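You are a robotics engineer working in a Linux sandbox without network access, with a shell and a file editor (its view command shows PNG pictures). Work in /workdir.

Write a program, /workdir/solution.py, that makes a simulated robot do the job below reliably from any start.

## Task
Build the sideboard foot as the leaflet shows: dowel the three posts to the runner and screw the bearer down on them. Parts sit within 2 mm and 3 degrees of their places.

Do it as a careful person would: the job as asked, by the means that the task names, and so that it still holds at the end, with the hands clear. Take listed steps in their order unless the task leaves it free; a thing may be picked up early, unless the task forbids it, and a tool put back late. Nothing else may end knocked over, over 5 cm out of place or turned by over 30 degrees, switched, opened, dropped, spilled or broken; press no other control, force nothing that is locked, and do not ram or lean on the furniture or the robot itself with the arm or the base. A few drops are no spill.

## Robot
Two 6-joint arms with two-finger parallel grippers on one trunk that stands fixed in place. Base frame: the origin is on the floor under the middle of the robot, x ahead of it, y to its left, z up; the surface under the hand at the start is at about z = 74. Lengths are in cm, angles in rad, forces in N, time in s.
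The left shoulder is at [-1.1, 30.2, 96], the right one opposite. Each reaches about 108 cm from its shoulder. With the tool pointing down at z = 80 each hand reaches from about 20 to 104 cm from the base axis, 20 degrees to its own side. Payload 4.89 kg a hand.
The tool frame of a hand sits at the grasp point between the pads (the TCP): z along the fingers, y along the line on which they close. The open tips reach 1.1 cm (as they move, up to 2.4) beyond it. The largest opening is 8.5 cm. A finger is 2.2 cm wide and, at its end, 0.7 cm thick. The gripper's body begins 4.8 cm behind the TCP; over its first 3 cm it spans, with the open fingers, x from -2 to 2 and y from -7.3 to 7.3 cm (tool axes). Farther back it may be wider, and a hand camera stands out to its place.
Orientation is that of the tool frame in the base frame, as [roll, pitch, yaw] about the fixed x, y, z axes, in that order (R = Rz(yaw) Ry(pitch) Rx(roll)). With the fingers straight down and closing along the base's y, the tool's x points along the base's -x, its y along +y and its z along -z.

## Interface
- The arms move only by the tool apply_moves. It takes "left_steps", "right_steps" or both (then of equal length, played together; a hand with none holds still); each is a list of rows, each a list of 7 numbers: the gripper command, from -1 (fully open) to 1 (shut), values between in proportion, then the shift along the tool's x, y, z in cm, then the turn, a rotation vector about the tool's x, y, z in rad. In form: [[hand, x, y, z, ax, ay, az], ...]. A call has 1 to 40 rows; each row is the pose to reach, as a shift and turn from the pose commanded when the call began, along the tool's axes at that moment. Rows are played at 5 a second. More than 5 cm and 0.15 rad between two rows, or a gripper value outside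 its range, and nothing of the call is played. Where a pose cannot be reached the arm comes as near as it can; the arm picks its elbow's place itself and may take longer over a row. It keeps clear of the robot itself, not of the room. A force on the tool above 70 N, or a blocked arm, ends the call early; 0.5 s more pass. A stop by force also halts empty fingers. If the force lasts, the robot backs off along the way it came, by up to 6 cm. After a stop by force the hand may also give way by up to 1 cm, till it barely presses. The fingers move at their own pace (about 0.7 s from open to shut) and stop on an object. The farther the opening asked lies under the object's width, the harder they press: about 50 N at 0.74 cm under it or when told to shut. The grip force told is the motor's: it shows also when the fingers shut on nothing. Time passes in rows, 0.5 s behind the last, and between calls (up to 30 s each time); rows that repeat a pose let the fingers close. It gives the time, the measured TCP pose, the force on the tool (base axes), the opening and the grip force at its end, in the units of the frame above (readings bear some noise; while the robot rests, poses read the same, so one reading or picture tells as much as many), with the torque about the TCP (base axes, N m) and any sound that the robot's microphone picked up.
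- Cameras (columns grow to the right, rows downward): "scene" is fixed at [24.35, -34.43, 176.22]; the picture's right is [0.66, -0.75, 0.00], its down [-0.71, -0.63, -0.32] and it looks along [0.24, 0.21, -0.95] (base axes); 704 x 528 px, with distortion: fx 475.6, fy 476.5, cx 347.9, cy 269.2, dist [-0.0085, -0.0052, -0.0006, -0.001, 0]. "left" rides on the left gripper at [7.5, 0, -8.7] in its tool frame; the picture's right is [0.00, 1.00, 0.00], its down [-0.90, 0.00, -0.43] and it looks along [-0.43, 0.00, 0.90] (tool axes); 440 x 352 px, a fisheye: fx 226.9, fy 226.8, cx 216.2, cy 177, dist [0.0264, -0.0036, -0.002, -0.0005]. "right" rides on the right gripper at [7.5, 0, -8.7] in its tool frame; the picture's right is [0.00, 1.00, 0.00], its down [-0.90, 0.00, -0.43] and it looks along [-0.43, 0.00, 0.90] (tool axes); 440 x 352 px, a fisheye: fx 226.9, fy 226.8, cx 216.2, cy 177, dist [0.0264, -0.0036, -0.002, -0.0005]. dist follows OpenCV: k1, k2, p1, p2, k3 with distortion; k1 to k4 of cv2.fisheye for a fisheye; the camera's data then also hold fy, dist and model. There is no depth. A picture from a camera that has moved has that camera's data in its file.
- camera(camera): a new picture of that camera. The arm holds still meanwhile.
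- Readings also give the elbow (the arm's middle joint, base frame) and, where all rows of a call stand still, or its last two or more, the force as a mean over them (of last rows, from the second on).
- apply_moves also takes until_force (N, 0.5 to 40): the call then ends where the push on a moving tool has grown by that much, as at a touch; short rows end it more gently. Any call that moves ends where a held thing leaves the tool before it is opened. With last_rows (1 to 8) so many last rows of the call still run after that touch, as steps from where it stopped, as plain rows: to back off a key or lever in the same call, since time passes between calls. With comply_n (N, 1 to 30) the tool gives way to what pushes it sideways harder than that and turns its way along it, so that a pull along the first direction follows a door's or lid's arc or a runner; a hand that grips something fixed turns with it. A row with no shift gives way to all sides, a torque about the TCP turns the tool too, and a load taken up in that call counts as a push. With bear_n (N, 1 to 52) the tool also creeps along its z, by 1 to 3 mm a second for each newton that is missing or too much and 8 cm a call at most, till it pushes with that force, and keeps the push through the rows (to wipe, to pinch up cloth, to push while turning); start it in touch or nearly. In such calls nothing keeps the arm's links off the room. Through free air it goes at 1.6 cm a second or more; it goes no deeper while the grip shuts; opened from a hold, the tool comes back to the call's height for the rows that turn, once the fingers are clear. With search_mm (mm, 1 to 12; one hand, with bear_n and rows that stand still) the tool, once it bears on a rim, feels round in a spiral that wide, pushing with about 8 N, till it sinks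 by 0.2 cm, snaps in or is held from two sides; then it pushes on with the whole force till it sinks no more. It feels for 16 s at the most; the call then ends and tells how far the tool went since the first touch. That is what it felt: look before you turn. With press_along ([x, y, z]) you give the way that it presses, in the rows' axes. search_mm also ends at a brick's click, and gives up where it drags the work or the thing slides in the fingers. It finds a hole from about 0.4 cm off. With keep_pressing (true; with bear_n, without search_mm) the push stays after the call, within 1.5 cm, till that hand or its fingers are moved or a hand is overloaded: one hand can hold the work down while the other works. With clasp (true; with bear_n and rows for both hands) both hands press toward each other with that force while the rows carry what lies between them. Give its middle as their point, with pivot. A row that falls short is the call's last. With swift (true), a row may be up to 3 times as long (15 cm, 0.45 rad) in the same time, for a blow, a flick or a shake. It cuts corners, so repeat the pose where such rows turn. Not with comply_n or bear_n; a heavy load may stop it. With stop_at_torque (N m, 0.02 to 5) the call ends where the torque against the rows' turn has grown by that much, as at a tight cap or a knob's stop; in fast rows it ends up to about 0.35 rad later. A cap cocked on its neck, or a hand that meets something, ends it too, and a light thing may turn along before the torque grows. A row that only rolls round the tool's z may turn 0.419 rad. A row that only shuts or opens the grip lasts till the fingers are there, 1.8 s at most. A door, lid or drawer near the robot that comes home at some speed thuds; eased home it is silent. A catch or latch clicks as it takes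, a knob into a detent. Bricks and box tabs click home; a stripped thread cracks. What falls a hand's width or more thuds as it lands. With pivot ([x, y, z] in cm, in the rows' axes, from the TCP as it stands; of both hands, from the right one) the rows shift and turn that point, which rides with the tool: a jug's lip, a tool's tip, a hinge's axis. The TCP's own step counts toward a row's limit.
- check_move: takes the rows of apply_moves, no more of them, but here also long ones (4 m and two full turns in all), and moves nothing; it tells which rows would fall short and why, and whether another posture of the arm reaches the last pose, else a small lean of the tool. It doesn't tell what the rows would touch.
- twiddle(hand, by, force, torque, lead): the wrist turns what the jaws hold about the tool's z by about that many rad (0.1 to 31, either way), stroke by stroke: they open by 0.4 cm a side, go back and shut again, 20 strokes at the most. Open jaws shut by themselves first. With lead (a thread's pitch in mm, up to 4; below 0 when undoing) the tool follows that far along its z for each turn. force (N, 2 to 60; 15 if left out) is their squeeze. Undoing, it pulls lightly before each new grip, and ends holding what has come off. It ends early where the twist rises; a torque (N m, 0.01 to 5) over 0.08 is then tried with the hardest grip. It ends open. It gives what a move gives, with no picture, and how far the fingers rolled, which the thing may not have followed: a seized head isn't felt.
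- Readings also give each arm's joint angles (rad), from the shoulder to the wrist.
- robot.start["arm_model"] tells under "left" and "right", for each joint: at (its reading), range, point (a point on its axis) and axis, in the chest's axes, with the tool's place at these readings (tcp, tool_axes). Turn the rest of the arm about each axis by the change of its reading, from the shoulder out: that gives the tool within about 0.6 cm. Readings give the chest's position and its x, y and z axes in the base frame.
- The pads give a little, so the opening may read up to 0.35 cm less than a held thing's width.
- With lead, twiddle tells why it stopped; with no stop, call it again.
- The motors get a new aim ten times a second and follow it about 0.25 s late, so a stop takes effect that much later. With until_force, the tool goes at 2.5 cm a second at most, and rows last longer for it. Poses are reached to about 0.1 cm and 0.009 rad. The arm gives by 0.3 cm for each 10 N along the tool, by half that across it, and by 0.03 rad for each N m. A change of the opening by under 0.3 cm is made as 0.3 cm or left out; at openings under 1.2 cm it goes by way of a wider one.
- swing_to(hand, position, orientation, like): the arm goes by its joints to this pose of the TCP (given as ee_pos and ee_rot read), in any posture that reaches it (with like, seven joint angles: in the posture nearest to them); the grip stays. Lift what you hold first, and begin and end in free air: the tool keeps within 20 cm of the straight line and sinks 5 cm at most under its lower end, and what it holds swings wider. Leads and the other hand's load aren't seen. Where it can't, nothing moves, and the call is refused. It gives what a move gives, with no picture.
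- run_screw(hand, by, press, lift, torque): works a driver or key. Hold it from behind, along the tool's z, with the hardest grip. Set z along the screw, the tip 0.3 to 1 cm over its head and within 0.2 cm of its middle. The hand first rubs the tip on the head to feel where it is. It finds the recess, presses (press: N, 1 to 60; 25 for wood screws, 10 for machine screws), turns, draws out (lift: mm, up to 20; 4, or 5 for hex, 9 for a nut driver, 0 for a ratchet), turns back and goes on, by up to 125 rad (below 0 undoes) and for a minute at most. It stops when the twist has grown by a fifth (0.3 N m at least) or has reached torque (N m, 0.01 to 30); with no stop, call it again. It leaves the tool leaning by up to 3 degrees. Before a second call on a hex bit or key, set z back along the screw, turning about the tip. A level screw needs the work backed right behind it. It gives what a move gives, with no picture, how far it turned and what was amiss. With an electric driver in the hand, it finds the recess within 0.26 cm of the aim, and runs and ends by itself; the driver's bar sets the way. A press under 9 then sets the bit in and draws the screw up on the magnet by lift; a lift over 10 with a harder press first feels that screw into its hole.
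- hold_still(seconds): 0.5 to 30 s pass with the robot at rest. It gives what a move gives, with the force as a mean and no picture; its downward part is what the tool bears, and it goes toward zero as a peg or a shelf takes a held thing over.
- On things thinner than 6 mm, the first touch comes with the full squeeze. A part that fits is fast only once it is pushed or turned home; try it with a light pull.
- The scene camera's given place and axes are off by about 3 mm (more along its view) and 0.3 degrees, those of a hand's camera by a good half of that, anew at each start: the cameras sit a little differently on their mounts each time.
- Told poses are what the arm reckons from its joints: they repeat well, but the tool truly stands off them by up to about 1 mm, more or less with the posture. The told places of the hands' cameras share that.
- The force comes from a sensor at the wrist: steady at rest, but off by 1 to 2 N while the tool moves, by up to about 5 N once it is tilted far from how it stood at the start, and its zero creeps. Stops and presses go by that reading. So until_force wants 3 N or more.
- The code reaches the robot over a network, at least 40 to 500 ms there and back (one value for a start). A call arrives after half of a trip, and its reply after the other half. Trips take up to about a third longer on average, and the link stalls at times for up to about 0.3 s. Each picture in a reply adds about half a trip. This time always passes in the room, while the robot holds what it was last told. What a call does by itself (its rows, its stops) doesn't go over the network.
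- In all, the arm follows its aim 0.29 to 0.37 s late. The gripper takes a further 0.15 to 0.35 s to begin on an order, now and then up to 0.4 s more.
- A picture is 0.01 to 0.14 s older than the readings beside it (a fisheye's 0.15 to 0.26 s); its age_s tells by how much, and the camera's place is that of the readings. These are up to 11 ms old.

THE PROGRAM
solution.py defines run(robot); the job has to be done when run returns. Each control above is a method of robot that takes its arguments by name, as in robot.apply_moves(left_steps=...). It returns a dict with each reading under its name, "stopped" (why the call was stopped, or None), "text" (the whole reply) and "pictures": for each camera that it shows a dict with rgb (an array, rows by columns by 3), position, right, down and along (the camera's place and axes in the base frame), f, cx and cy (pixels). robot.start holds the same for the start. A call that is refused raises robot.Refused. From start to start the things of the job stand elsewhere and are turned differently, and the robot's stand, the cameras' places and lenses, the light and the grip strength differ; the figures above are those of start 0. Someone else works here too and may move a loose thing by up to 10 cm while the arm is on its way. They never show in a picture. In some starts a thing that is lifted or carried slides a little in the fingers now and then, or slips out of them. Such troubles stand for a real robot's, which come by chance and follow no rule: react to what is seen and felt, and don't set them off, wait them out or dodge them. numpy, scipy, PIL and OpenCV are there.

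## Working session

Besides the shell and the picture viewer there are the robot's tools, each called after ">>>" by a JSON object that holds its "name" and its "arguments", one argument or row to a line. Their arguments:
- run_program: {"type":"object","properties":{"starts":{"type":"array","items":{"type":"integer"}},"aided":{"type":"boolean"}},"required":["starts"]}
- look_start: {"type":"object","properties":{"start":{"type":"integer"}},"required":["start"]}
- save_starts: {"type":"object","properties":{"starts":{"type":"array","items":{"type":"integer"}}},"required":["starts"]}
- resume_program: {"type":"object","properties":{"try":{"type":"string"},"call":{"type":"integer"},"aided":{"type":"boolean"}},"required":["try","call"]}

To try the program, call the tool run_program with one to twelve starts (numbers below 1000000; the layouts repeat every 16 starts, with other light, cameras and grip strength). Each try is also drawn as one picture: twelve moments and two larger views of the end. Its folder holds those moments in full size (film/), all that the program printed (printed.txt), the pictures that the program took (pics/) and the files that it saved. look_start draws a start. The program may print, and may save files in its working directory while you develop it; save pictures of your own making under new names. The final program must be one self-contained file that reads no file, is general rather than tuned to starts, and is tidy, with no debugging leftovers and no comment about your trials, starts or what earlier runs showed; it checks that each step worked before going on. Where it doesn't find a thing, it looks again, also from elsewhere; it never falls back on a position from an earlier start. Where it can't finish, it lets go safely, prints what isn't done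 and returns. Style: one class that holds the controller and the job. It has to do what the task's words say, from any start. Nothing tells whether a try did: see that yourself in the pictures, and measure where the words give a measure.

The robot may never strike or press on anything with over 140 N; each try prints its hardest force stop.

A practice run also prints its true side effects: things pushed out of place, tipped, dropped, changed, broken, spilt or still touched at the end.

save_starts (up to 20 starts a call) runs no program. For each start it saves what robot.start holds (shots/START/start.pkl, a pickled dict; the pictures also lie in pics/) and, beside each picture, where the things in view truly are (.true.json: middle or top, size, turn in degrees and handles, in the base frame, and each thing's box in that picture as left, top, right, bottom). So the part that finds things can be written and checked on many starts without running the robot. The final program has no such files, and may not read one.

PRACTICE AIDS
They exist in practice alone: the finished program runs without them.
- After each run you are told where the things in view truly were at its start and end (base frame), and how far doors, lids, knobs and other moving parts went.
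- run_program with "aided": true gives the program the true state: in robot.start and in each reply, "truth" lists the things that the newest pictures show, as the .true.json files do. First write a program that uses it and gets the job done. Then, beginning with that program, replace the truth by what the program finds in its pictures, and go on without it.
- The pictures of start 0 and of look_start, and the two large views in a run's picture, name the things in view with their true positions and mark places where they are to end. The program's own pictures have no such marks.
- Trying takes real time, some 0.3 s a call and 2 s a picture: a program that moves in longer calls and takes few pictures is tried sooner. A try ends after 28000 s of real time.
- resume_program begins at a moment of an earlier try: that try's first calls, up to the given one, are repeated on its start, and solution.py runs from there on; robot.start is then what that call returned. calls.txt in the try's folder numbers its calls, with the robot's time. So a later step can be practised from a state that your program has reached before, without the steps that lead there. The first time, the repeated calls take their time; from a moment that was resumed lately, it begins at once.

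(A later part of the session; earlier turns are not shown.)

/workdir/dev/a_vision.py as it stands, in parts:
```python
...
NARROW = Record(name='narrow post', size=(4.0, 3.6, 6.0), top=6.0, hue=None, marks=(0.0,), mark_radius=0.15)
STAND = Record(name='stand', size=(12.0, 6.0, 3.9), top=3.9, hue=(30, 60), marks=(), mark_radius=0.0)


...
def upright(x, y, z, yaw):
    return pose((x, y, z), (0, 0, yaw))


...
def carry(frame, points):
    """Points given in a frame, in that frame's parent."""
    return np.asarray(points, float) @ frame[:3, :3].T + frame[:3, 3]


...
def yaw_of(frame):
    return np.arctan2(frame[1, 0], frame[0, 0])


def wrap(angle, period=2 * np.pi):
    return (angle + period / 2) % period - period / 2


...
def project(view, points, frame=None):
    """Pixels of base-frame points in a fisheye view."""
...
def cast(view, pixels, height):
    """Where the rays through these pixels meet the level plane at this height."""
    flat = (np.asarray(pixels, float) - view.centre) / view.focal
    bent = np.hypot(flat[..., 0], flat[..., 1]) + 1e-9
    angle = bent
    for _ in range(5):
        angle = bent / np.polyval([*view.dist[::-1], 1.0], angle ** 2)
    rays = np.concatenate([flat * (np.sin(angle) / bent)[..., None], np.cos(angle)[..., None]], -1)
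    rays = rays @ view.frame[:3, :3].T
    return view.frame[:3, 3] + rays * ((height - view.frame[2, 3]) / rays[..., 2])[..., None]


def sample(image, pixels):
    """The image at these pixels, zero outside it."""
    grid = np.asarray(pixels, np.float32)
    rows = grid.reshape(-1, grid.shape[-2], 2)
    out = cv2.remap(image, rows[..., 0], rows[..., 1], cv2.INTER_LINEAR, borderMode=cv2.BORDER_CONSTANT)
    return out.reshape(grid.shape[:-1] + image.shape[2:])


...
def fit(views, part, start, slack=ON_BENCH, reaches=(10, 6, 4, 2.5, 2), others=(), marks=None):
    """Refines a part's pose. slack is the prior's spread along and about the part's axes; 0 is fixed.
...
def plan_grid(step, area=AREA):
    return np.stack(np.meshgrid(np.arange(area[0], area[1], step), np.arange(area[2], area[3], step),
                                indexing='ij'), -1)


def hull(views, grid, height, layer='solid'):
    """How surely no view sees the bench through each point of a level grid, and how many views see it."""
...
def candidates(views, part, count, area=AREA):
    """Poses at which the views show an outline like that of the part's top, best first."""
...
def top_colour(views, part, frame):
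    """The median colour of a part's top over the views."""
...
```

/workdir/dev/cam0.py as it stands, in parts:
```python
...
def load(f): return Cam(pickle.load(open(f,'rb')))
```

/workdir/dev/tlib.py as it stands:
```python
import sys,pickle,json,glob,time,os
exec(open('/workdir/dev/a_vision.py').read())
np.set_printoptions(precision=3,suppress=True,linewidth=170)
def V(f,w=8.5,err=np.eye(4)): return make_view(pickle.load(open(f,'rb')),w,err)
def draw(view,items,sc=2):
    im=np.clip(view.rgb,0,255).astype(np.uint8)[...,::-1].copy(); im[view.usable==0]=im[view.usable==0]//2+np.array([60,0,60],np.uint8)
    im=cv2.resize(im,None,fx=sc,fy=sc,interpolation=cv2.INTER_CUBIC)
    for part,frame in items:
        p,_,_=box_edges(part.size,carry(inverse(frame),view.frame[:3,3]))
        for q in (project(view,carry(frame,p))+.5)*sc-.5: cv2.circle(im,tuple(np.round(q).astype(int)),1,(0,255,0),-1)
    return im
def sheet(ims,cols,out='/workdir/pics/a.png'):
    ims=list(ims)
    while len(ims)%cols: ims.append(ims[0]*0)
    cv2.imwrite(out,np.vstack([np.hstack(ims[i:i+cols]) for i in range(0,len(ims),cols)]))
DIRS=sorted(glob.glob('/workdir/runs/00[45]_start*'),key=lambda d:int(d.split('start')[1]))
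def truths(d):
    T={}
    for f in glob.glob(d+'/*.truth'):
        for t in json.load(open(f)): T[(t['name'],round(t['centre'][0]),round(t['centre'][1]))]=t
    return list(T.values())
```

View /workdir/pics/a.png

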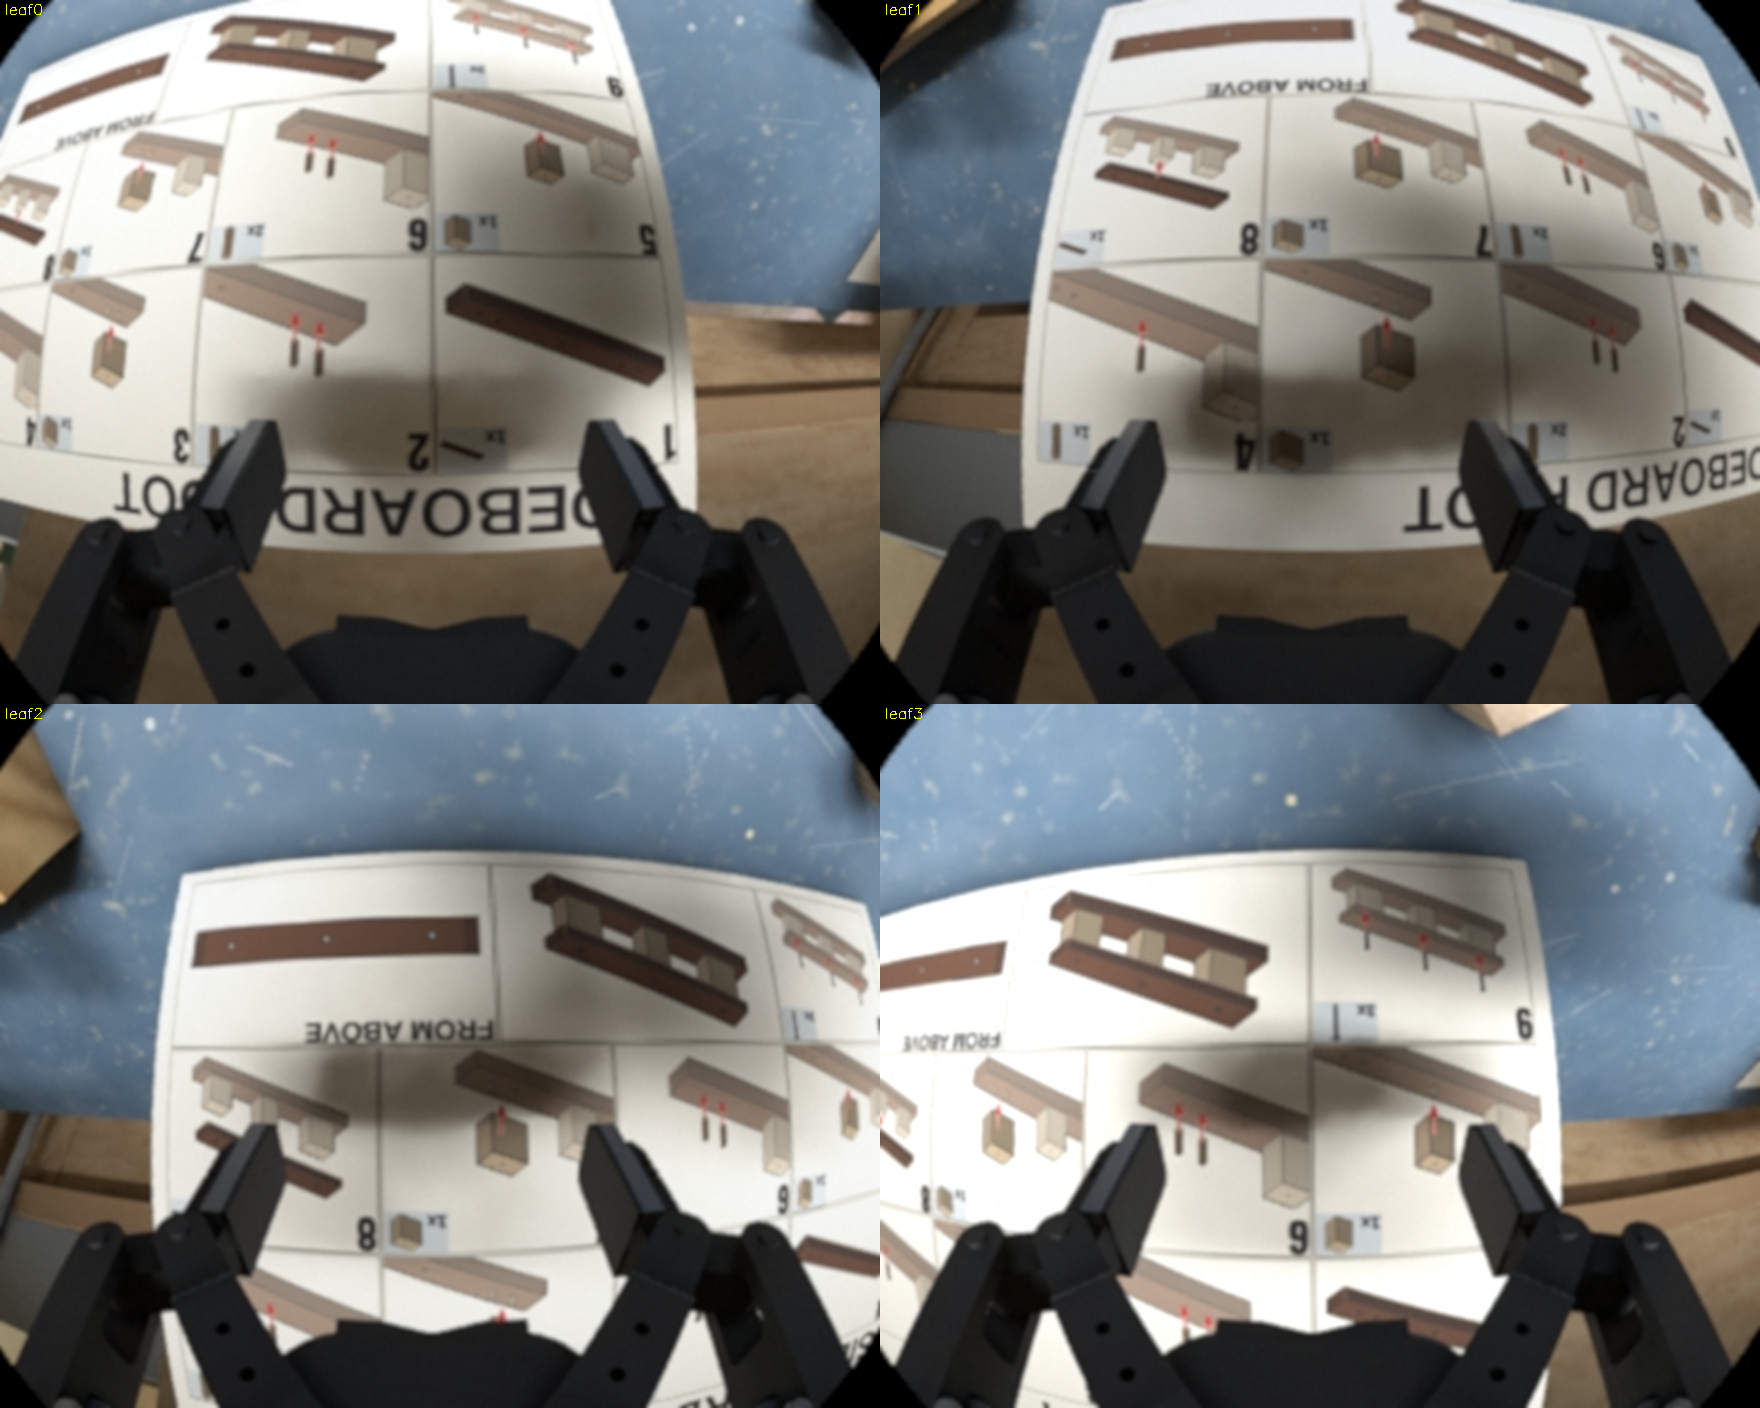

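View /workdir/pics/b.png

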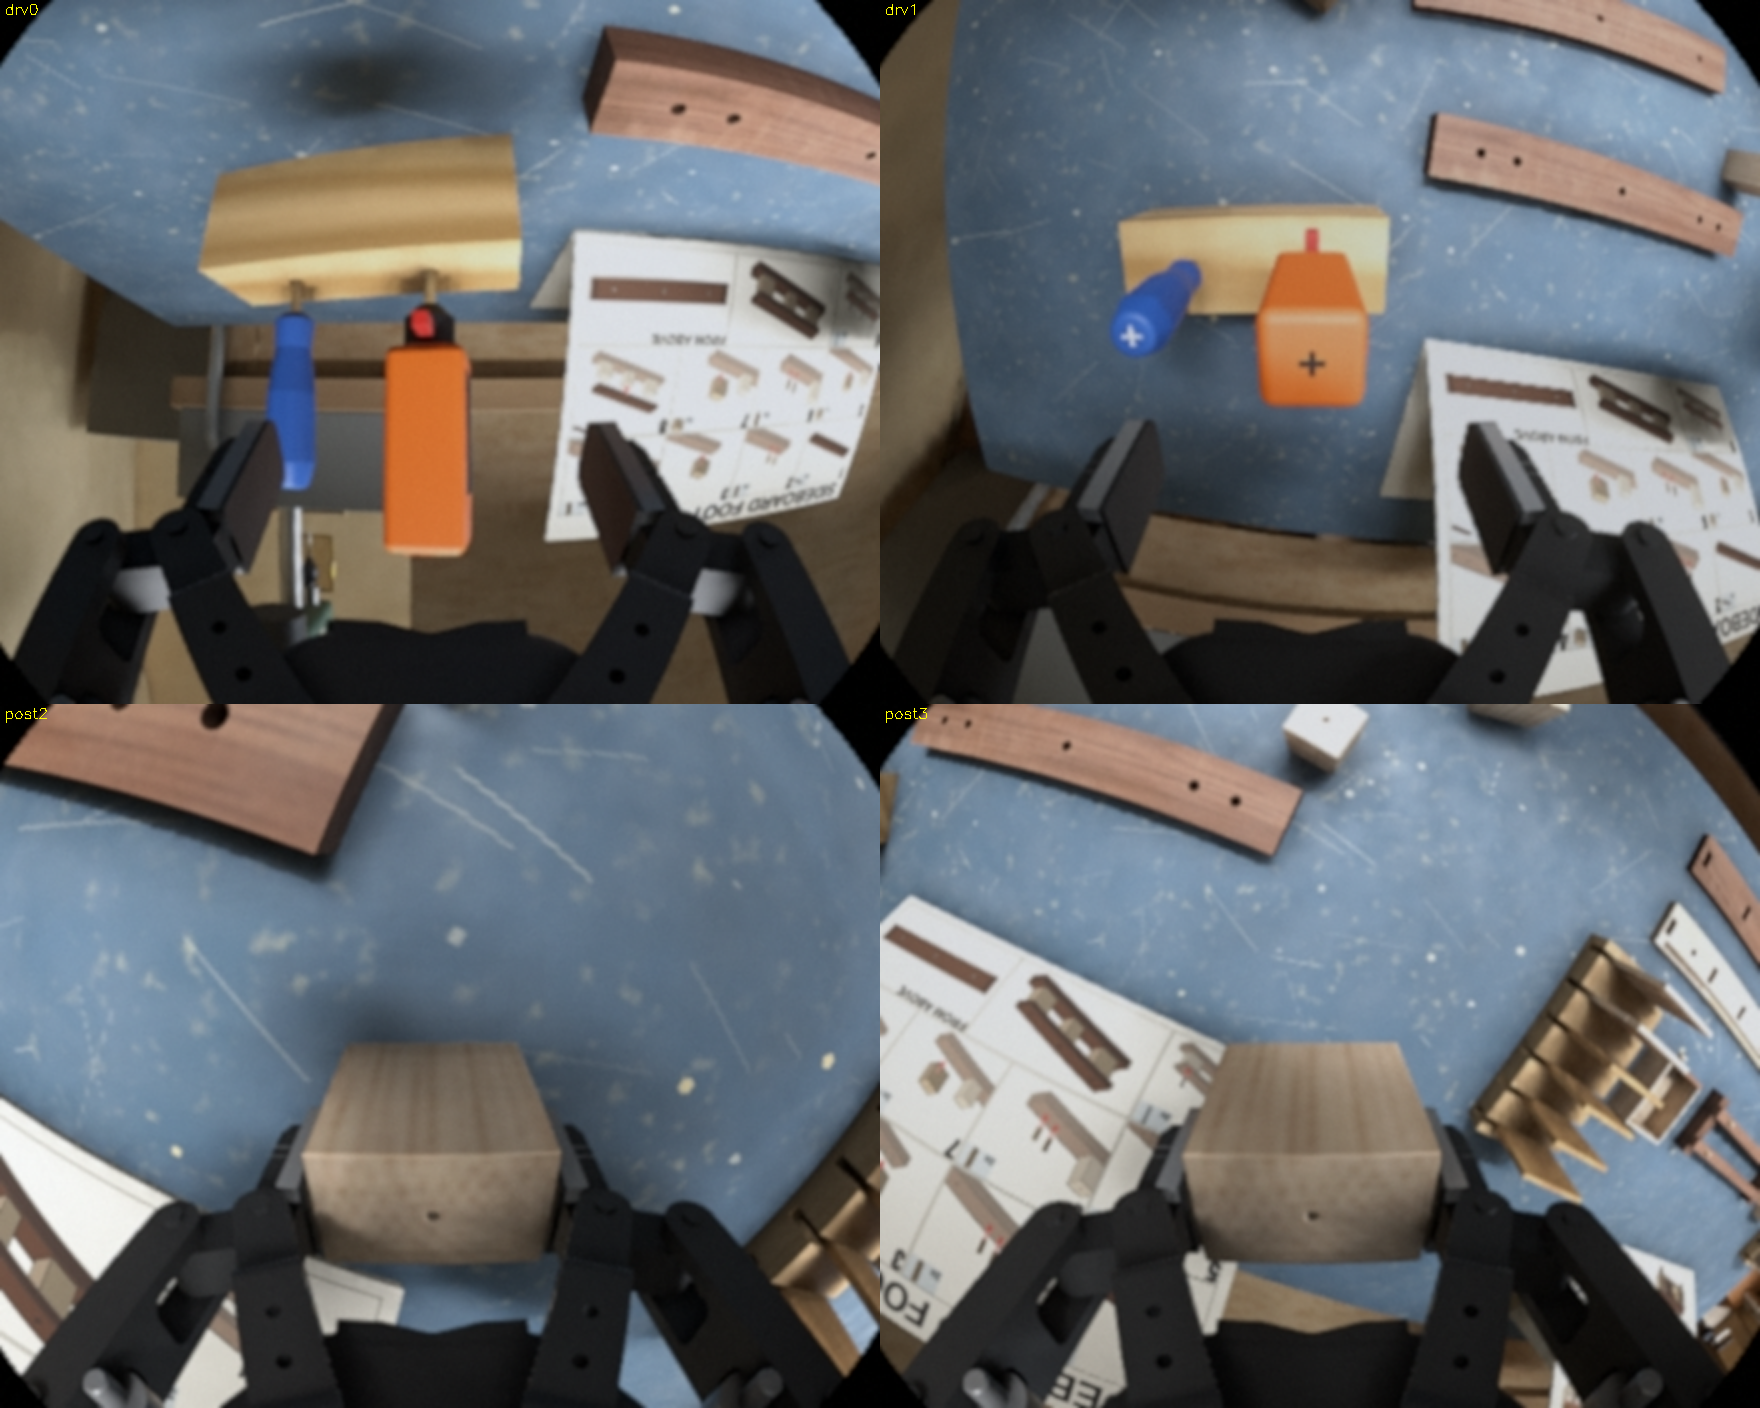

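```bash
cd /workdir; cat dev/x2.py; cut -c1-190 runs/003_start5/printed.txt | head -120
```

```text
def run(robot):
    x = Y(robot)
    ru = x.truth('foot runner')[0]
    c = np.array(ru['centre']); a = np.radians(ru['yaw']); u = np.array([np.cos(a), np.sin(a), 0]); yr = a + np.pi / 2
    dow = x.truth('wooden dowel')
    x.move('left', [45, 35, 105], down())
    x.move('right', [40, -25, 100], down())
    H = 'right'
    for i, (k, dy) in enumerate([(0, 0), (0, 1.2), (0, -1.2), (-12.5, 0), (-12.5, 1.2), (-12.5, -1.2), (12.5, 0)]):
        x.move(H, c + k * u + [0, 0, 9], down(yr + dy), hold=2); x.pic(H, f'cal{i}')
    p = c + [0, 0, 9]
    x.move(H, p, down(yr), hold=2)
    for d in [0.03, 0.03, 0.03, 0.03, -0.03, -0.03, -0.03, -0.03, -0.03]:
        x.rel(H, [d, d, 0], hold=1)
    for j, k in enumerate([-14.1, -10.9]):
        d = np.array(dow[j]['centre']); yd = np.radians(dow[j]['yaw'] + 90)
        x.move(H, [d[0], d[1], 86], down(yd), w=2.4, hold=2); x.pic(H, f'd{j}a')
        x.move(H, [d[0], d[1], 80.6], down(yd), step=1.5, hold=1); x.fine(H, [d[0], d[1], 80.6], down(yd), 1); x.pic(H, f'd{j}b')
        x.jaw(H, 0); x.pic(H, f'd{j}c')
        x.rel(H, [0, 0, 1.0], step=.5, hold=1)
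        x.rel(H, [0, 0, 4], step=1, hold=2); x.pic(H, f'd{j}d')
        t = c + k * u
        x.move(H, [t[0], t[1], 85], down(yr), hold=2); x.pic(H, f'd{j}e')
        x.move(H, [t[0], t[1], 81.3], down(yr), step=1, hold=1); x.fine(H, [t[0], t[1], 81.3], down(yr), 2); x.pic(H, f'd{j}f')
        x.rel(H, [0, 0, -1.2], step=.1, until_force=4, tag='touch'); x.pic(H, f'd{j}g')
        x.move(H, x.cmd[H][0], hold=5, bear_n=15, search_mm=4, tag='search'); x.pic(H, f'd{j}h')
        x.move(H, x.cmd[H][0], hold=8, bear_n=30, tag='bear30')
        x.move(H, x.cmd[H][0], hold=8, bear_n=45, tag='bear45'); r = x.pic(H, f'd{j}i'); print(x.truth('wooden', r), x.truth('foot runner', r))
        x.jaw(H, 2.4); x.rel(H, [0, 0, 5], step=1, hold=2); r = x.pic(H, f'd{j}j'); print(x.truth('wooden', r))
    x.move(H, [40, -35, 100], down())
    H = 'left'
    P = x.truth('wide post')[0]['centre']
    x.move(H, [P[0], P[1], 90], down(), hold=2); x.pic(H, 'p0')
    t = c - 12.5 * u
    x.move(H, [t[0], t[1], 90], down(yr), hold=2); x.pic(H, 'p1')
    x.move(H, [t[0], t[1], 84], down(yr), hold=2); x.pic(H, 'p2')
move     t2.5 l [44.94, 34.94, 104.98] e [-0.06 -0.06 -0.02] [-4 -2  0] F [-0.8, 0.0, -0.8] T [0.04, -0.12, 0.01] w 8.51 g 0.1 
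move     t4.7 r [39.99, -24.98, 100.01] e [-0.01  0.02  0.01] [-4  0  2] F [0.1, 0.7, 0.2] T [-0.09, 0.01, 0.01] w 8.51 g 0.1 
move     t7.3 r [49.84, -6.0, 84.37] e [0.04 0.   0.07] [-3  2  1] F [-0.3, 0.1, 0.7] T [-0.03, -0.05, 0.0] w 8.51 g 0.0 
      | left_mean force: [-0.33, -0.25, -0.61]
      | right_mean force: [0.38, 0.96, 0.53]
move     t10.6 r [49.83, -6.0, 84.37] e [0.03 0.   0.07] [-2 -1 -1] F [0.1, 0.4, 0.7] T [-0.06, 0.01, 0.0] w 8.51 g 0.1 
      | left_mean force: [-0.32, -0.14, -0.58]
      | right_mean force: [0.2, 0.07, 0.78]
move     t15.8 r [49.85, -5.98, 84.41] e [0.05 0.02 0.11] [-2  0 -3] F [0.5, 0.9, 0.9] T [-0.14, 0.05, 0.0] w 8.51 g 0.1 
      | left_mean force: [-0.31, -0.13, -0.51]
      | right_mean force: [0.43, 0.73, 0.66]
move     t19.1 r [50.68, 6.47, 84.33] e [0.01 0.   0.03] [-2  0 -4] F [0.4, 0.1, -0.1] T [-0.01, 0.05, -0.01] w 8.51 g 0.1 
      | left_mean force: [-0.19, -0.15, -0.49]
      | right_mean force: [0.44, 0.05, 0.26]
move     t22.4 r [50.69, 6.46, 84.34] e [ 0.02 -0.01  0.04] [ 1  1 -1] F [0.1, -0.7, 0.3] T [0.09, -0.01, 0.01] w 8.51 g 0.0 
      | left_mean force: [-0.23, -0.09, -0.5]
      | right_mean force: [0.01, -0.66, 0.49]
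move     t27.6 r [50.69, 6.45, 84.34] e [ 0.02 -0.02  0.04] [-3  3  3] F [0.5, 0.2, 0.1] T [-0.04, 0.06, 0.0] w 8.51 g 0.0 
      | left_mean force: [-0.28, -0.12, -0.53]
      | right_mean force: [0.79, 0.16, 0.23]
move     t30.9 r [48.9, -18.47, 84.38] e [-0.03 -0.    0.08] [-1  2 -2] F [0.1, 0.7, 0.5] T [-0.1, 0.02, 0.0] w 8.51 g 0.0 
      | left_mean force: [-0.38, 0.14, -0.64]
      | right_mean force: [0.21, 0.37, 0.58]
move     t33.0 r [49.75, -5.96, 84.34] e [-0.05  0.04  0.04] [-1  2 -2] F [0.0, -0.4, 0.8] T [0.06, -0.02, 0.0] w 8.51 g 0.0 
      | left_mean force: [-0.36, -0.01, -0.59]
      | right_mean force: [0.27, 0.49, 0.78]
move     t34.2 r [49.86, -5.94, 84.36] e [0.03 0.03 0.06] [-1  2 -2] F [-0.6, 0.1, 0.5] T [-0.01, -0.09, 0.01] w 8.51 g 0.1 
move     t35.4 r [49.86, -5.94, 84.37] e [ 0.   -0.    0.07] [-1  2 -2] F [-0.7, 0.1, 0.4] T [-0.02, -0.11, 0.0] w 8.51 g 0.0 
move     t36.5 r [49.94, -5.91, 84.35] e [ 0.05 -0.    0.05] [-1  2 -2] F [-0.2, 0.0, 0.0] T [0.0, -0.04, 0.02] w 8.51 g 0.1 
move     t37.7 r [49.94, -5.91, 84.36] e [ 0.02 -0.03  0.06] [-1  2 -2] F [-0.2, 0.2, -0.5] T [-0.02, -0.05, 0.01] w 8.51 g 0.0 
move     t38.9 r [49.94, -5.91, 84.36] e [ 0.05 -0.    0.06] [-1  2 -2] F [-0.1, 0.1, -0.2] T [-0.01, -0.02, 0.01] w 8.51 g 0.0 
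move     t40.1 r [49.86, -5.95, 84.36] e [ 0.   -0.01  0.06] [-1  2 -2] F [-0.7, -0.2, -0.6] T [0.02, -0.09, 0.0] w 8.51 g 0.1 
move     t41.2 r [49.86, -5.95, 84.36] e [0.03 0.02 0.06] [-1  2 -2] F [-0.7, -0.1, -0.2] T [0.01, -0.08, 0.0] w 8.51 g 0.0 
move     t42.4 r [49.86, -5.95, 84.36] e [0.06 0.05 0.06] [-1  2 -2] F [-0.7, 0.2, 0.2] T [-0.03, -0.09, 0.0] w 8.51 g 0.1 
move     t43.6 r [49.75, -5.95, 84.38] e [-0.02  0.08  0.08] [-1  2 -2] F [-0.2, -0.6, -0.2] T [0.08, -0.03, 0.0] w 8.51 g 0.2 
move     t46.4 r [33.75, -32.06, 85.98] e [-0.05  0.04 -0.02] [ 5  2 -4] F [0.1, 1.1, 0.1] T [-0.16, 0.01, 0.0] w 2.44 g 0.0 
      | left_mean force: [-0.55, -0.34, -1.02]
      | right_mean force: [-0.4, -0.2, 0.04]
move     t48.3 r [33.75, -32.05, 80.6] e [-0.05  0.05  0.  ] [ 5  2 -4] F [0.6, 0.0, 0.8] T [0.0, 0.08, 0.01] w 2.44 g 0.1 
fine     t49.5 r [33.8, -32.14, 80.61] e [-0.05  0.01  0.01] [ 2  0 -7] F [0.8, -0.2, 1.3] T [0.04, 0.1, 0.02] w 2.44 g 0.0 
      fine err [ 0.   -0.04  0.01] [-3. -2. -4.]
jaw      t51.6 r [33.8, -32.14, 80.61] e [-0.05  0.01  0.01] [4 0 2] F [0.8, 0.5, 1.2] T [-0.05, 0.11, 0.02] w 0.79 g 47.0 
      | left_mean force: [-0.52, -0.44, -0.84]
      | right_mean force: [0.73, 0.51, 1.06]
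move     t53.3 r [33.79, -32.13, 81.61] e [-0.06  0.02  0.01] [4 0 2] F [0.5, 0.3, -0.1] T [-0.05, 0.08, -0.01] w 0.79 g 46.5 
move     t55.5 r [33.8, -32.13, 85.64] e [-0.05  0.02  0.04] [4 0 2] F [-0.1, -0.1, 0.3] T [0.01, -0.01, -0.02] w 0.79 g 46.9 
      | left_mean force: [-0.5, -0.47, -0.84]
      | right_mean force: [0.11, -0.1, 0.04]
move     t59.0 r [50.76, 8.08, 85.07] e [-0.02  0.01  0.07] [ 6  2 -4] F [0.3, -0.1, 0.0] T [0.03, 0.02, 0.0] w 0.79 g 46.5 
      | left_mean force: [-0.4, -0.47, -0.79]
      | right_mean force: [0.44, 0.43, 0.03]
move     t61.1 r [50.76, 8.08, 81.36] e [-0.02  0.01  0.06] [ 6  2 -4] F [0.4, 0.1, 1.1] T [-0.02, 0.04, 0.02] w 0.79 g 46.6 
fine     t62.3 r [50.82, 8.07, 81.29] e [0.01 0.02 0.05] [ 2  0 -8] F [0.3, -0.2, 1.0] T [0.02, 0.04, 0.02] w 0.79 g 47.1 
      fine err [ 0.04  0.   -0.01] [-4. -2. -4.]
fine     t63.5 r [50.82, 8.07, 81.31] e [0.05 0.02 0.06] [-2 -2 -2] F [1.0, -0.1, 1.1] T [-0.01, 0.15, 0.02] w 0.79 g 47.1 
      fine err [0.04 0.   0.01] [-4. -2.  5.]
touch    t66.8 r [50.79, 8.07, 80.5] e [0.02 0.02 0.45] [-2 -4 -2] F [1.2, 0.4, 0.8] T [-0.03, 0.11, 0.02] w 0.76 g 46.7 stopped in row 13 (right hand): the force on the tool changed by as m
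      | stopped in row 13 (right hand): the force on the tool changed by as much as was asked; the commanded pose now lies on the row's line, as far along as the tool got
search   t84.3 r [50.29, 8.5, 79.88] e [-0.5   0.43 -0.62] [ 4 13 -2] F [-2.6, -3.3, 7.3] T [-0.06, -0.05, 0.0] w 0.76 g 47.1 
      | left_mean force: [-0.39, -0.3, -0.86]
      | right_mean force: [0.39, -0.09, 8.29]
      | the right tool went since the first touch: [-0.49, 0.43, -0.52]
bear30   t87.0 r [50.47, 8.59, 79.0] e [ 0.18  0.09 -0.88] [ 4 -4  2] F [-2.2, -4.3, 25.9] T [-0.03, 0.2, 0.02] w 0.76 g 46.7 
      | left_mean force: [-0.53, -0.44, -1.0]
      | right_mean force: [-4.18, -5.16, 22.87]
bear45   t89.6 r [50.46, 8.6, 78.97] e [-0.01  0.01 -0.03] [-2 -3 -2] F [-6.5, -7.5, 44.2] T [-0.24, 0.24, 0.0] w 0.76 g 46.8 
      | left_mean force: [-0.59, -0.44, -1.05]
      | right_mean force: [-6.36, -7.31, 42.59]
[{'name': 'wooden dowel', 'centre': [50.3, 8.6, 76.8], 'size': [0.8, 0.8, 3.0], 'yaw': -94.0, 'tilt': 0, 'foot_top_z': [75.3, 78.3]}, {'name': 'wooden dowel', 'centre': [34.1, -35.1, 77.8], 
jaw      t92.4 r [50.5, 8.61, 78.97] e [0.04 0.01 0.  ] [ 0 -2  0] F [0.1, -0.1, 0.5] T [0.02, 0.02, 0.01] w 2.41 g 0.0 
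      | left_mean force: [-0.74, -0.49, -0.67]
      | right_mean force: [0.41, -0.02, 0.52]
move     t94.5 r [50.41, 8.57, 82.07] e [-0.05 -0.03 -1.9 ] [-3  5  0] F [0.8, -0.1, 0.3] T [0.02, 0.09, -0.01] w 2.41 g 0.1 
      | left_mean force: [-0.77, -0.54, -0.63]
      | right_mean force: [0.64, -0.18, 0.19]
[{'name': 'wooden dowel', 'centre': [50.3, 8.6, 76.9], 'size': [0.8, 0.8, 3.0], 'yaw': -94.0, 'tilt': 0, 'foot_top_z': [75.4, 78.4]}, {'name': 'wooden dowel', 'centre': [34.1, -35.1, 77.8], 
move     t98.3 r [33.84, -35.04, 84.21] e [-0.26  0.06 -1.79] [-2  4 -2] F [0.8, -0.2, 0.1] T [0.03, 0.13, -0.01] w 2.41 g 0.0 
      | left_mean force: [-0.66, -0.32, -0.27]
      | right_mean force: [0.06, -0.92, 0.35]
move     t100.0 r [33.86, -35.03, 80.26] e [-0.24  0.07 -0.34] [-1  5 -2] F [0.8, 0.0, 0.2] T [-0.03, 0.11, 0.01] w 2.44 g 0.1 stopped in row 5 (right hand): the force on the tool passed its
      | stops so far: 1, the hardest at 70 N
      | stopped in row 5 (right hand): the force on the tool passed its limit at 70 N (the readings are from after the stop); the commanded pose is now the measured one
fine     t101.1 r [34.19, -35.15, 80.59] e [ 0.09 -0.05 -0.01] [-2  4 -2] F [0.4, 0.4, 0.8] T [-0.08, 0.07, -0.01] w 2.41 g 0.1 
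      | stops so far: 1, the hardest at 70 N
      fine err [ 0.09 -0.05 -0.01] [-2.  4. -2.]
jaw      t103.7 r [34.19, -35.15, 80.6] e [ 0.09 -0.05 -0.  ] [-2  4 -2] F [-0.3, 0.0, 1.1] T [0.01, -0.04, -0.01] w 0.76 g 46.6 
      | left_mean force: [-0.62, 0.09, -0.59]
      | right_mean force: [0.17, 0.28, 0.82]
      | stops so far: 1, the hardest at 70 N
move     t105.4 r [34.16, -35.16, 81.62] e [ 0.06 -0.06  0.02] [-2  4 -2] F [0.7, 0.1, -0.5] T [-0.02, 0.1, -0.01] w 0.76 g 46.5 
      | stops so far: 1, the hardest at 70 N
move     t107.6 r [34.18, -35.16, 85.61] e [ 0.08 -0.06  0.01] [-2  4 -2] F [-0.1, -0.2, 0.2] T [0.02, -0.02, -0.01] w 0.76 g 46.7 
      | left_mean force: [-0.54, 0.06, -0.55]
      | right_mean force: [0.16, -0.21, 0.23]
      | stops so far: 1, the hardest at 70 N
move     t111.1 r [50.55, 4.86, 84.99] e [-0.01 -0.01 -0.01] [ 0 -5  4] F [0.4, -0.8, 0.2] T [0.11, 0.05, 0.01] w 0.76 g 46.8 
      | left_mean force: [-0.51, -0.05, -0.57]
      | right_mean force: [0.73, 0.1, 0.02]
      | stops so far: 1, the hardest at 70 N
move     t113.1 r [50.59, 4.9, 81.25] e [ 0.03  0.03 -0.05] [ 0 -3  4] F [0.1, -0.6, 0.4] T [0.08, 0.03, 0.02] w 0.76 g 46.2 
      | stops so far: 1, the hardest at 70 N
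fine     t114.2 r [50.59, 4.9, 81.25] e [ 0.06  0.05 -0.1 ] [-5  1 -1] F [0.5, -0.9, 0.9] T [0.12, 0.09, 0.03] w 0.76 g 47.0 
      | stops so far: 1, the hardest at 70 N
      fine err [ 0.03  0.03 -0.05] [-5.  4. -5.]
fine     t115.4 r [50.56, 4.79, 81.36] e [ 0.06 -0.03 -0.04] [ 1  1 -5] F [0.0, 0.1, 0.0] T [-0.01, -0.02, 0.0] w 0.76 g 47.0 
      | stops so far: 1, the hardest at 70 N
      fine err [-0.   -0.08  0.06] [ 7. -0. -5.]
touch    t117.9 r [50.57, 4.83, 80.89] e [0.07 0.01 0.69] [ 1  1 -5] F [0.6, -0.9, 1.1] T [0.12, 0.08, 0.02] w 0.76 g 46.9 stopped in row 9 (right hand): the force on the tool changed by as 
      | stops so far: 1, the hardest at 70 N
      | stopped in row 9 (right hand): the force on the tool changed by as much as was asked; the commanded pose now lies on the row's line, as far along as the tool got
search   t135.0 r [50.99, 4.69, 79.99] e [ 0.42 -0.14 -0.9 ] [ 5 10  3] F [-0.8, 0.8, 2.1] T [0.02, -0.04, 0.0] w 0.76 g 46.5 stopped in row 6 (right hand): it sank and bears again, or is he
      | left_mean force: [-0.48, -0.02, -0.66]
      | right_mean force: [0.46, -0.85, 8.41]
      | the right tool went since the first touch: [0.41, -0.14, -0.9]
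      | stops so far: 1, the hardest at 70 N
      | stopped in row 6 (right hand): it sank and bears again, or is held from two sides; the commanded pose is now the measured one
bear30   t137.7 r [51.14, 4.7, 79.28] e [ 0.15  0.01 -0.71] [4 2 2] F [-1.0, -1.7, 23.7] T [-0.07, 0.2, 0.04] w 0.76 g 46.5 
      | left_mean force: [-0.76, -0.34, -0.61]
      | right_mean force: [-2.37, -2.38, 21.95]
      | stops so far: 1, the hardest at 70 N
```

```bash
cd /workdir; cat dev/mont.py; python3 - <<'E'
import cv2,numpy as np,glob
fs=[f'runs/004_start{s}/stand0.png' for s in (96,98,101,103)]+[f'runs/004_start{s}/stand1.png' for s in (96,98,101,103)]+[f'runs/003_start5/{n}.png' for n in ('d0c','d0e','d0f','d1j')]
ims=[cv2.resize(cv2.imread(f)[90:270,110:330],None,fx=1.6,fy=1.6,interpolation=cv2.INTER_CUBIC) for f in fs]
cv2.imwrite('pics/a.png',np.vstack([np.hstack(ims[i:i+4]) for i in range(0,12,4)]))
E
```

```text
import sys,cv2,numpy as np
out=sys.argv[1]; cols=int(sys.argv[2]); sc=float(sys.argv[3]); fs=sys.argv[4:]
ims=[]
for f in fs:
    im=cv2.imread(f); 
    im=cv2.resize(im,(int(440*sc),int(352*sc)),interpolation=cv2.INTER_CUBIC)
    cv2.putText(im,f.split('/')[-1][:-4],(4,14),0,0.5,(0,255,255),1); ims.append(im)
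while len(ims)%cols: ims.append(ims[0]*0)
cv2.imwrite(out,np.vstack([np.hstack(ims[i:i+cols]) for i in range(0,len(ims),cols)]))
```

View /workdir/pics/a.png

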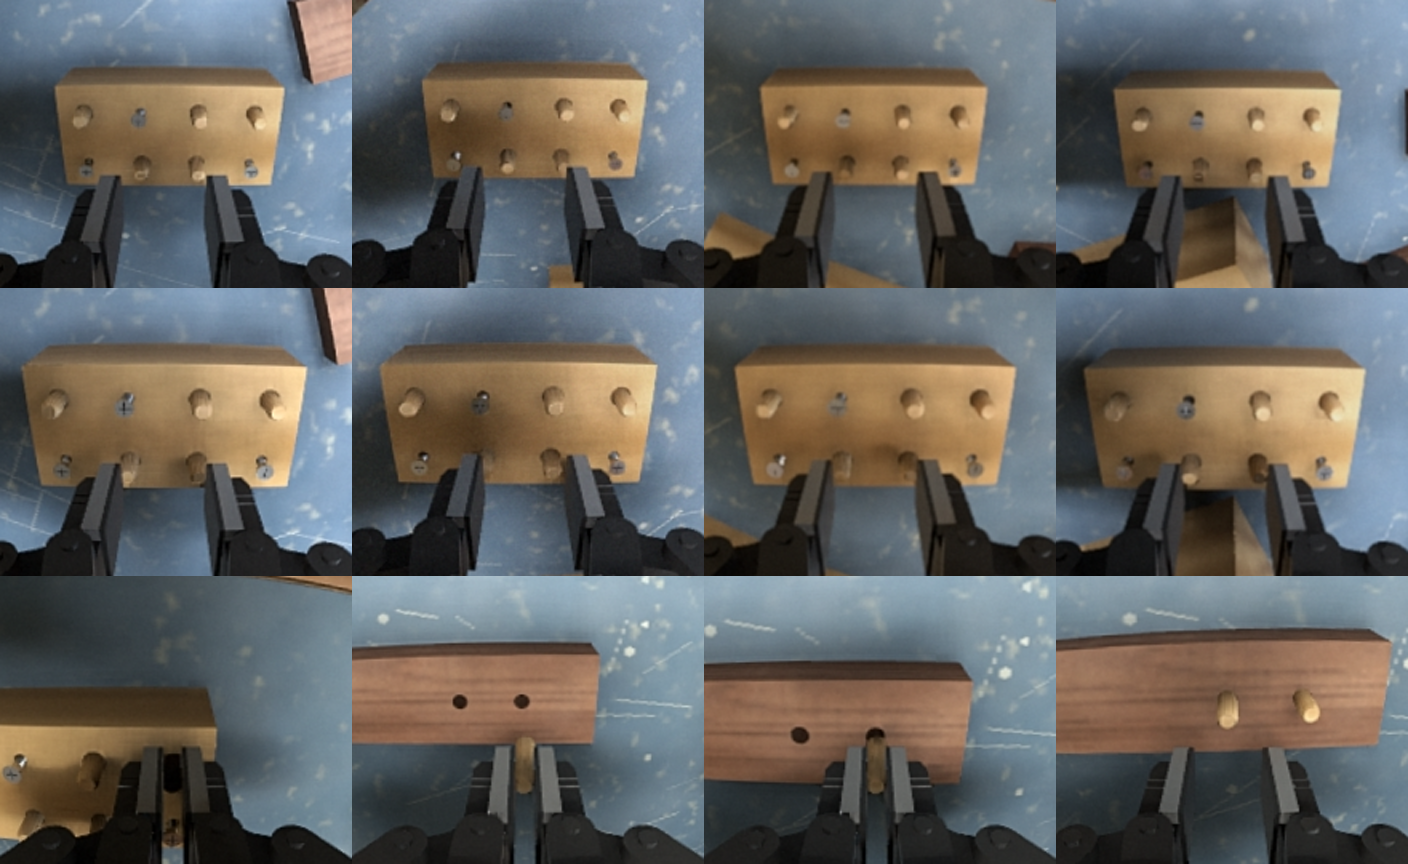

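```bash
cd /workdir; cat > dev/t5.py <<'E'
exec(open('/workdir/dev/tlib.py').read())
def dist(p,t):
    a=np.radians(t['yaw']); d=np.array(p[:2])-t['centre'][:2]; l=np.abs([d[0]*np.cos(a)+d[1]*np.sin(a),-d[0]*np.sin(a)+d[1]*np.cos(a)])-np.array(t['size'][:2])/2
    return np.linalg.norm(np.maximum(l,0))
names=set()
for s in range(16):
    T={}
    for f in glob.glob(f'shots/{s}/pics/*.true.json')+[f for d in DIRS if int(d.split('start')[1])%16==s for f in glob.glob(d+'/sL*.truth')]:
        for t in json.load(open(f)):
            T[(t['name'],round(t['centre'][0]),round(t['centre'][1]))]=t; names.add(t['name'])
    T=list(T.values()); g=lambda n:[t for t in T if t['name']==n]
    st=pickle.load(open(f'shots/{s}/start.pkl','rb'))
    L=g('foot leaflet')[0]; R=g('foot runner')[0]; B=g('foot bearer')[0]; S=g('screw stand')[0]; D=g('electric cross screwdriver')[0]; K=g('tool block')[0]
    P=[t for t in T if t['name'].endswith(' post') and t['centre'][1]<34]
    a=np.radians(R['yaw']); u=np.array([np.cos(a),np.sin(a),0]); e=[np.array(R['centre'])+k*u for k in (-14.1,14.1)]
    print(s,'L',np.round(st['left_ee_pos']),'R',np.round(st['right_ee_pos']),'post-leaf',[round(dist(p['centre'],L)) for p in P],'run-leaf',[round(dist(p,L)) for p in e],'drv-leaf',round(dist(D['centre'],L)),'end-block',round(dist(e[1],K)),'end-drv',round(dist(e[1],D)),'stand-block',round(dist(S['centre'],K)),'b-r',round(dist(B['centre'],R)),'b-stand',round(dist(S['centre'],B)))
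print(names)
E
python3 dev/t5.py
```

```text
Traceback (most recent call last):
  File "/workdir/dev/t5.py", line 10, in <module>
    T[(t['name'],round(t['centre'][0]),round(t['centre'][1]))]=t; names.add(t['name'])
       ~^^^^^^^^
TypeError: string indices must be integers, not 'str'
```

```bash
cd /workdir; sed -i "s/for t in json.load(open(f)):/for t in (lambda j: j['things'] if isinstance(j,dict) else j)(json.load(open(f))):/" dev/t5.py; python3 dev/t5.py
```

```text
0 L [ 56.  -4. 107.] R [ 51. -59. 109.] post-leaf [44, 22, 13] run-leaf [31, 27] drv-leaf 13 end-block 11 end-drv 12 stand-block 15 b-r 12 b-stand 9Traceback (most recent call last):
  File "/workdir/dev/t5.py", line 13, in <module>
    L=g('foot leaflet')[0]; R=g('foot runner')[0]; B=g('foot bearer')[0]; S=g('screw stand')[0]; D=g('electric cross screwdriver')[0]; K=g('tool block')[0]
      ~~~~~~~~~~~~~~~~~^^^
IndexError: list index out of range
```

```bash
cd /workdir; sed -i "s/L=g('foot leaflet')\[0\]/L=(g('foot leaflet')+[dict(centre=[999,0,0],size=[1,1,1],yaw=0)])[0]/; s/^    st=pickle/    if not(g('screw stand') and g('electric cross screwdriver') and g('tool block') and g('foot bearer')): print(s,'incomplete'); continue\n    st=pickle/" dev/t5.py; python3 dev/t5.py
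```

```text
0 L [ 56.  -4. 107.] R [ 51. -59. 109.] post-leaf [44, 22, 13] run-leaf [31, 27] drv-leaf 13 end-block 11 end-drv 12 stand-block 15 b-r 12 b-stand 9
1 incomplete
2 L [ 56.  -4. 107.] R [ 55. -47. 106.] post-leaf [956, 962, 941] run-leaf [947, 941] drv-leaf 937 end-block 9 end-drv 11 stand-block 14 b-r 10 b-stand 14
3 incomplete
4 incomplete
5 incomplete
6 incomplete
7 incomplete
8 incomplete
9 L [ 56.   3. 106.] R [ 56. -48. 104.] post-leaf [958, 965, 949] run-leaf [956, 956] drv-leaf 942 end-block 12 end-drv 15 stand-block 16 b-r 9 b-stand 14
10 incomplete
11 incomplete
12 incomplete
13 incomplete
14 incomplete
15 incomplete
{'narrow post', 'wide post', 'cross screwdriver', 'striped model door', 'electric cross screwdriver shaft', 'way bar (green end pushed in: it drives in; red: o', 'foot bearer', 'wide back panel', 'tool block', 'electric cross screwdriver', 'screw stand', 'foot runner', 'wooden dowel', 'wood screw', 'foot leaflet'}
```

```bash
cd /workdir; sed -i "s#/sL\*.truth#/*.truth#" dev/t5.py; python3 dev/t5.py | cut -c1-200
```

```text
0 L [ 56.  -4. 107.] R [ 51. -59. 109.] post-leaf [44, 22, 13] run-leaf [31, 27] drv-leaf 13 end-block 11 end-drv 12 stand-block 15 b-r 12 b-stand 9
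1 L [ 56.   1. 105.] R [ 55. -47. 105.] post-leaf [947, 961, 939] run-leaf [950, 942] drv-leaf 941 end-block 10 end-drv 13 stand-block 17 b-r 9 b-stand 13
2 L [ 56.  -4. 107.] R [ 55. -47. 106.] post-leaf [23, 30, 9] run-leaf [17, 19] drv-leaf 22 end-block 9 end-drv 11 stand-block 14 b-r 10 b-stand 14
3 incomplete
4 L [ 55.   8. 103.] R [ 52. -46. 103.] post-leaf [959, 969, 936] run-leaf [949, 956] drv-leaf 936 end-block 17 end-drv 18 stand-block 14 b-r 13 b-stand 14
5 incomplete
6 L [ 64.   6. 101.] R [ 53. -48. 100.] post-leaf [36, 25, 10] run-leaf [18, 17] drv-leaf 13 end-block 9 end-drv 13 stand-block 22 b-r 17 b-stand 12
7 incomplete
8 L [ 61.   7. 102.] R [ 50. -52. 100.] post-leaf [34, 20, 27] run-leaf [20, 23] drv-leaf 13 end-block 6 end-drv 7 stand-block 18 b-r 14 b-stand 14
9 L [ 56.   3. 106.] R [ 56. -48. 104.] post-leaf [21, 28, 12] run-leaf [18, 19] drv-leaf 18 end-block 12 end-drv 15 stand-block 16 b-r 9 b-stand 14
10 L [55.  8. 99.] R [ 61. -45. 100.] post-leaf [41, 29, 14] run-leaf [25, 23] drv-leaf 7 end-block 14 end-drv 17 stand-block 21 b-r 12 b-stand 14
11 incomplete
12 L [ 56.  -5. 106.] R [ 50. -53. 105.] post-leaf [25, 17, 10] run-leaf [14, 22] drv-leaf 16 end-block 12 end-drv 15 stand-block 23 b-r 13 b-stand 21
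13 incomplete
14 incomplete
15 incomplete
{'narrow back panel', 'cross screwdriver', 'panel holder', 'wooden dowel', 'foot runner', 'electric cross screwdriver', 'wood screw', 'screw stand', 'striped model door', 'wide post', 'tool block', 'w
```

```bash
cd /workdir; python3 - <<'E'
import re
s=open('dev/a_vision.py').read()
s=s.replace("""STAND = Record(name='stand', size=(12.0, 6.0, 3.9), top=3.9, hue=(30, 60), marks=(), mark_radius=0.0)
""","""STAND = Record(name='stand', size=(12.0, 6.0, 3.9), top=3.9, hue=(30, 62), marks=(), mark_radius=0.0)
BLOCK = Record(name='tool block', size=(19.0, 7.0, 7.0), top=7.0, hue=(30, 62), marks=(), mark_radius=0.0)
DRIVER = Record(name='driver', size=(3.95, 3.95, 10.4), top=22.45, hue=(8, 30), marks=(), mark_radius=0.0)
""")
s=s.replace("""    return view


def hue_of""","""    hue, saturation = hue_of(view.rgb)
    view.orange = (np.clip((saturation - 0.45) / 0.1, 0, 1) * np.clip((33 - np.abs(hue - 3)) / 4, 0, 1)).astype(np.float32)
    return view


def hue_of""")
open('dev/a_vision.py','w').write(s)
E
cat > dev/t6.py <<'E'
exec(open('/workdir/dev/tlib.py').read())
CAL=pickle.load(open('/workdir/dev/cal.pkl','rb'))
ims=[]
for d in DIRS:
    T=truths(d); g=lambda n:[t for t in T if t['name']==n][0]
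    vs=[V(f'{d}/{n}.pkl') for n in ('sL1','sL2','sR1','sR2')]
    grid=plan_grid(0.25); score=0
    for z in (88,91.5,95):
        o,c=hull(vs,grid,z,'orange'); score=score+o*np.minimum(c,2)/6
    score=cv2.blur(score,(15,15)); cell=np.unravel_index(np.argmax(score),score.shape); t=g('electric cross screwdriver')
    s=f"{d[-3:]} drv {score[cell]:.2f} {grid[cell]-t['centre'][:2]}"
    score[np.linalg.norm(grid-grid[cell],axis=2)<7]=0; s+=f' next {score.max():.2f}'
    v=V(f'{d}/drv.pkl',8.5,CAL[d,'R']); k=g('tool block')
    rs=[fit([v,*vs[2:]],BLOCK,c,reaches=(6,4,2.5,2)) for c in candidates([v,*vs],BLOCK,4)]
    for r in rs: s+=f" | q{r.quality:.2f} e{np.linalg.norm(r.frame[:2,3]-k['centre'][:2]):.1f} d{np.linalg.norm(r.frame[:2,3]-grid[cell]):.1f} a{np.degrees(wrap(yaw_of(r.frame)-np.radians(k['yaw']),np.pi)):.0f}"
    print(s)
    # stand slots
    t=g('screw stand'); v=V(f'{d}/stand0.pkl',3,CAL[d,'R'])
    r=fit([v],STAND,upright(*t['centre'],np.radians(t['yaw']))@upright(.4,.3,0,.04))
    out=[]
    for y in (-1.5,1.5):
        for x in (-4.5,-1.5,1.5,4.5):
            disc=np.array([[a,b,0] for a in np.linspace(-.2,.2,3) for b in np.linspace(-.2,.2,3)])
            c=sample(v.rgb,project(v,carry(r.frame,disc+(x,y,2.8)))).mean(0); out.append(hue_of(c)[1])
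    print('      q%.2f'%r.quality,(r.frame[:2,3]-t['centre'][:2]),np.round(out,2),np.round(hue_of(top_colour([v],STAND,r.frame)),2))
E
python3 dev/t6.py
```

```text
t96 drv 0.59 [-0.75 -0.2 ] next 0.49 | q0.83 e0.4 d4.2 a-0 | q0.47 e65.8 d62.3 a-69 | q0.57 e72.1 d68.5 a-65 | q0.26 e19.4 d16.5 a35
      q1.00 [-0.093  0.014] [0.42 0.38 0.11 0.39 0.12 0.42 0.43 0.19] [35.01  0.42]
t97 drv 0.93 [0.95 0.25] next 0.49 | q0.72 e0.1 d5.0 a-2 | q0.65 e77.2 d73.7 a-68 | q0.60 e81.7 d77.8 a15 | q0.76 e82.2 d78.5 a-52
      q1.00 [ 0.015 -0.058] [0.45 0.39 0.21 0.41 0.42 0.44 0.44 0.31] [36.3   0.48]
t98 drv 0.77 [-0.75  0.4 ] next 0.50 | q0.74 e0.2 d4.3 a-0 | q0.38 e75.3 d71.4 a-66 | q0.78 e81.1 d77.2 a-56 | q0.39 e82.6 d78.6 a29
      q1.00 [0.038 0.025] [0.4  0.39 0.23 0.39 0.3  0.44 0.39 0.32] [34.66  0.47]Traceback (most recent call last):
  File "/workdir/dev/t6.py", line 13, in <module>
    v=V(f'{d}/drv.pkl',8.5,CAL[d,'R']); k=g('tool block')
                                          ~^^^^^^^^^^^^^^
  File "/workdir/dev/t6.py", line 5, in <lambda>
    T=truths(d); g=lambda n:[t for t in T if t['name']==n][0]
                            ~~~~~~~~~~~~~~~~~~~~~~~~~~~~~~^^^
IndexError: list index out of range
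```

```bash
cd /workdir; cat > dev/t7.py <<'E'
exec(open('/workdir/dev/tlib.py').read())
CAL=pickle.load(open('/workdir/dev/cal.pkl','rb'))
rows=[]
for d in DIRS:
    T=truths(d); g=lambda n:[t for t in T if t['name']==n][0]
    t=g('screw stand'); row=[]
    for n in ('stand0','stand1'):
        v=V(f'{d}/{n}.pkl',3,CAL[d,'R'])
        r=fit([v],STAND,upright(*t['centre'],np.radians(t['yaw'])))
        for y in (-1.5,1.5):
            for x in (-4.5,-1.5,1.5,4.5):
                l=np.linspace(-.9,.9,56); P=np.stack([*np.meshgrid(-l,l),np.full((56,56),2.8)],-1)+(x,y,0)
                row.append(np.clip(sample(v.rgb,project(v,carry(r.frame,P))),0,255).astype(np.uint8)[...,::-1])
    rows.append(np.hstack(row))
cv2.imwrite('pics/a.png',np.vstack(rows))
E
python3 dev/t7.py
```

```text
(no output)
```

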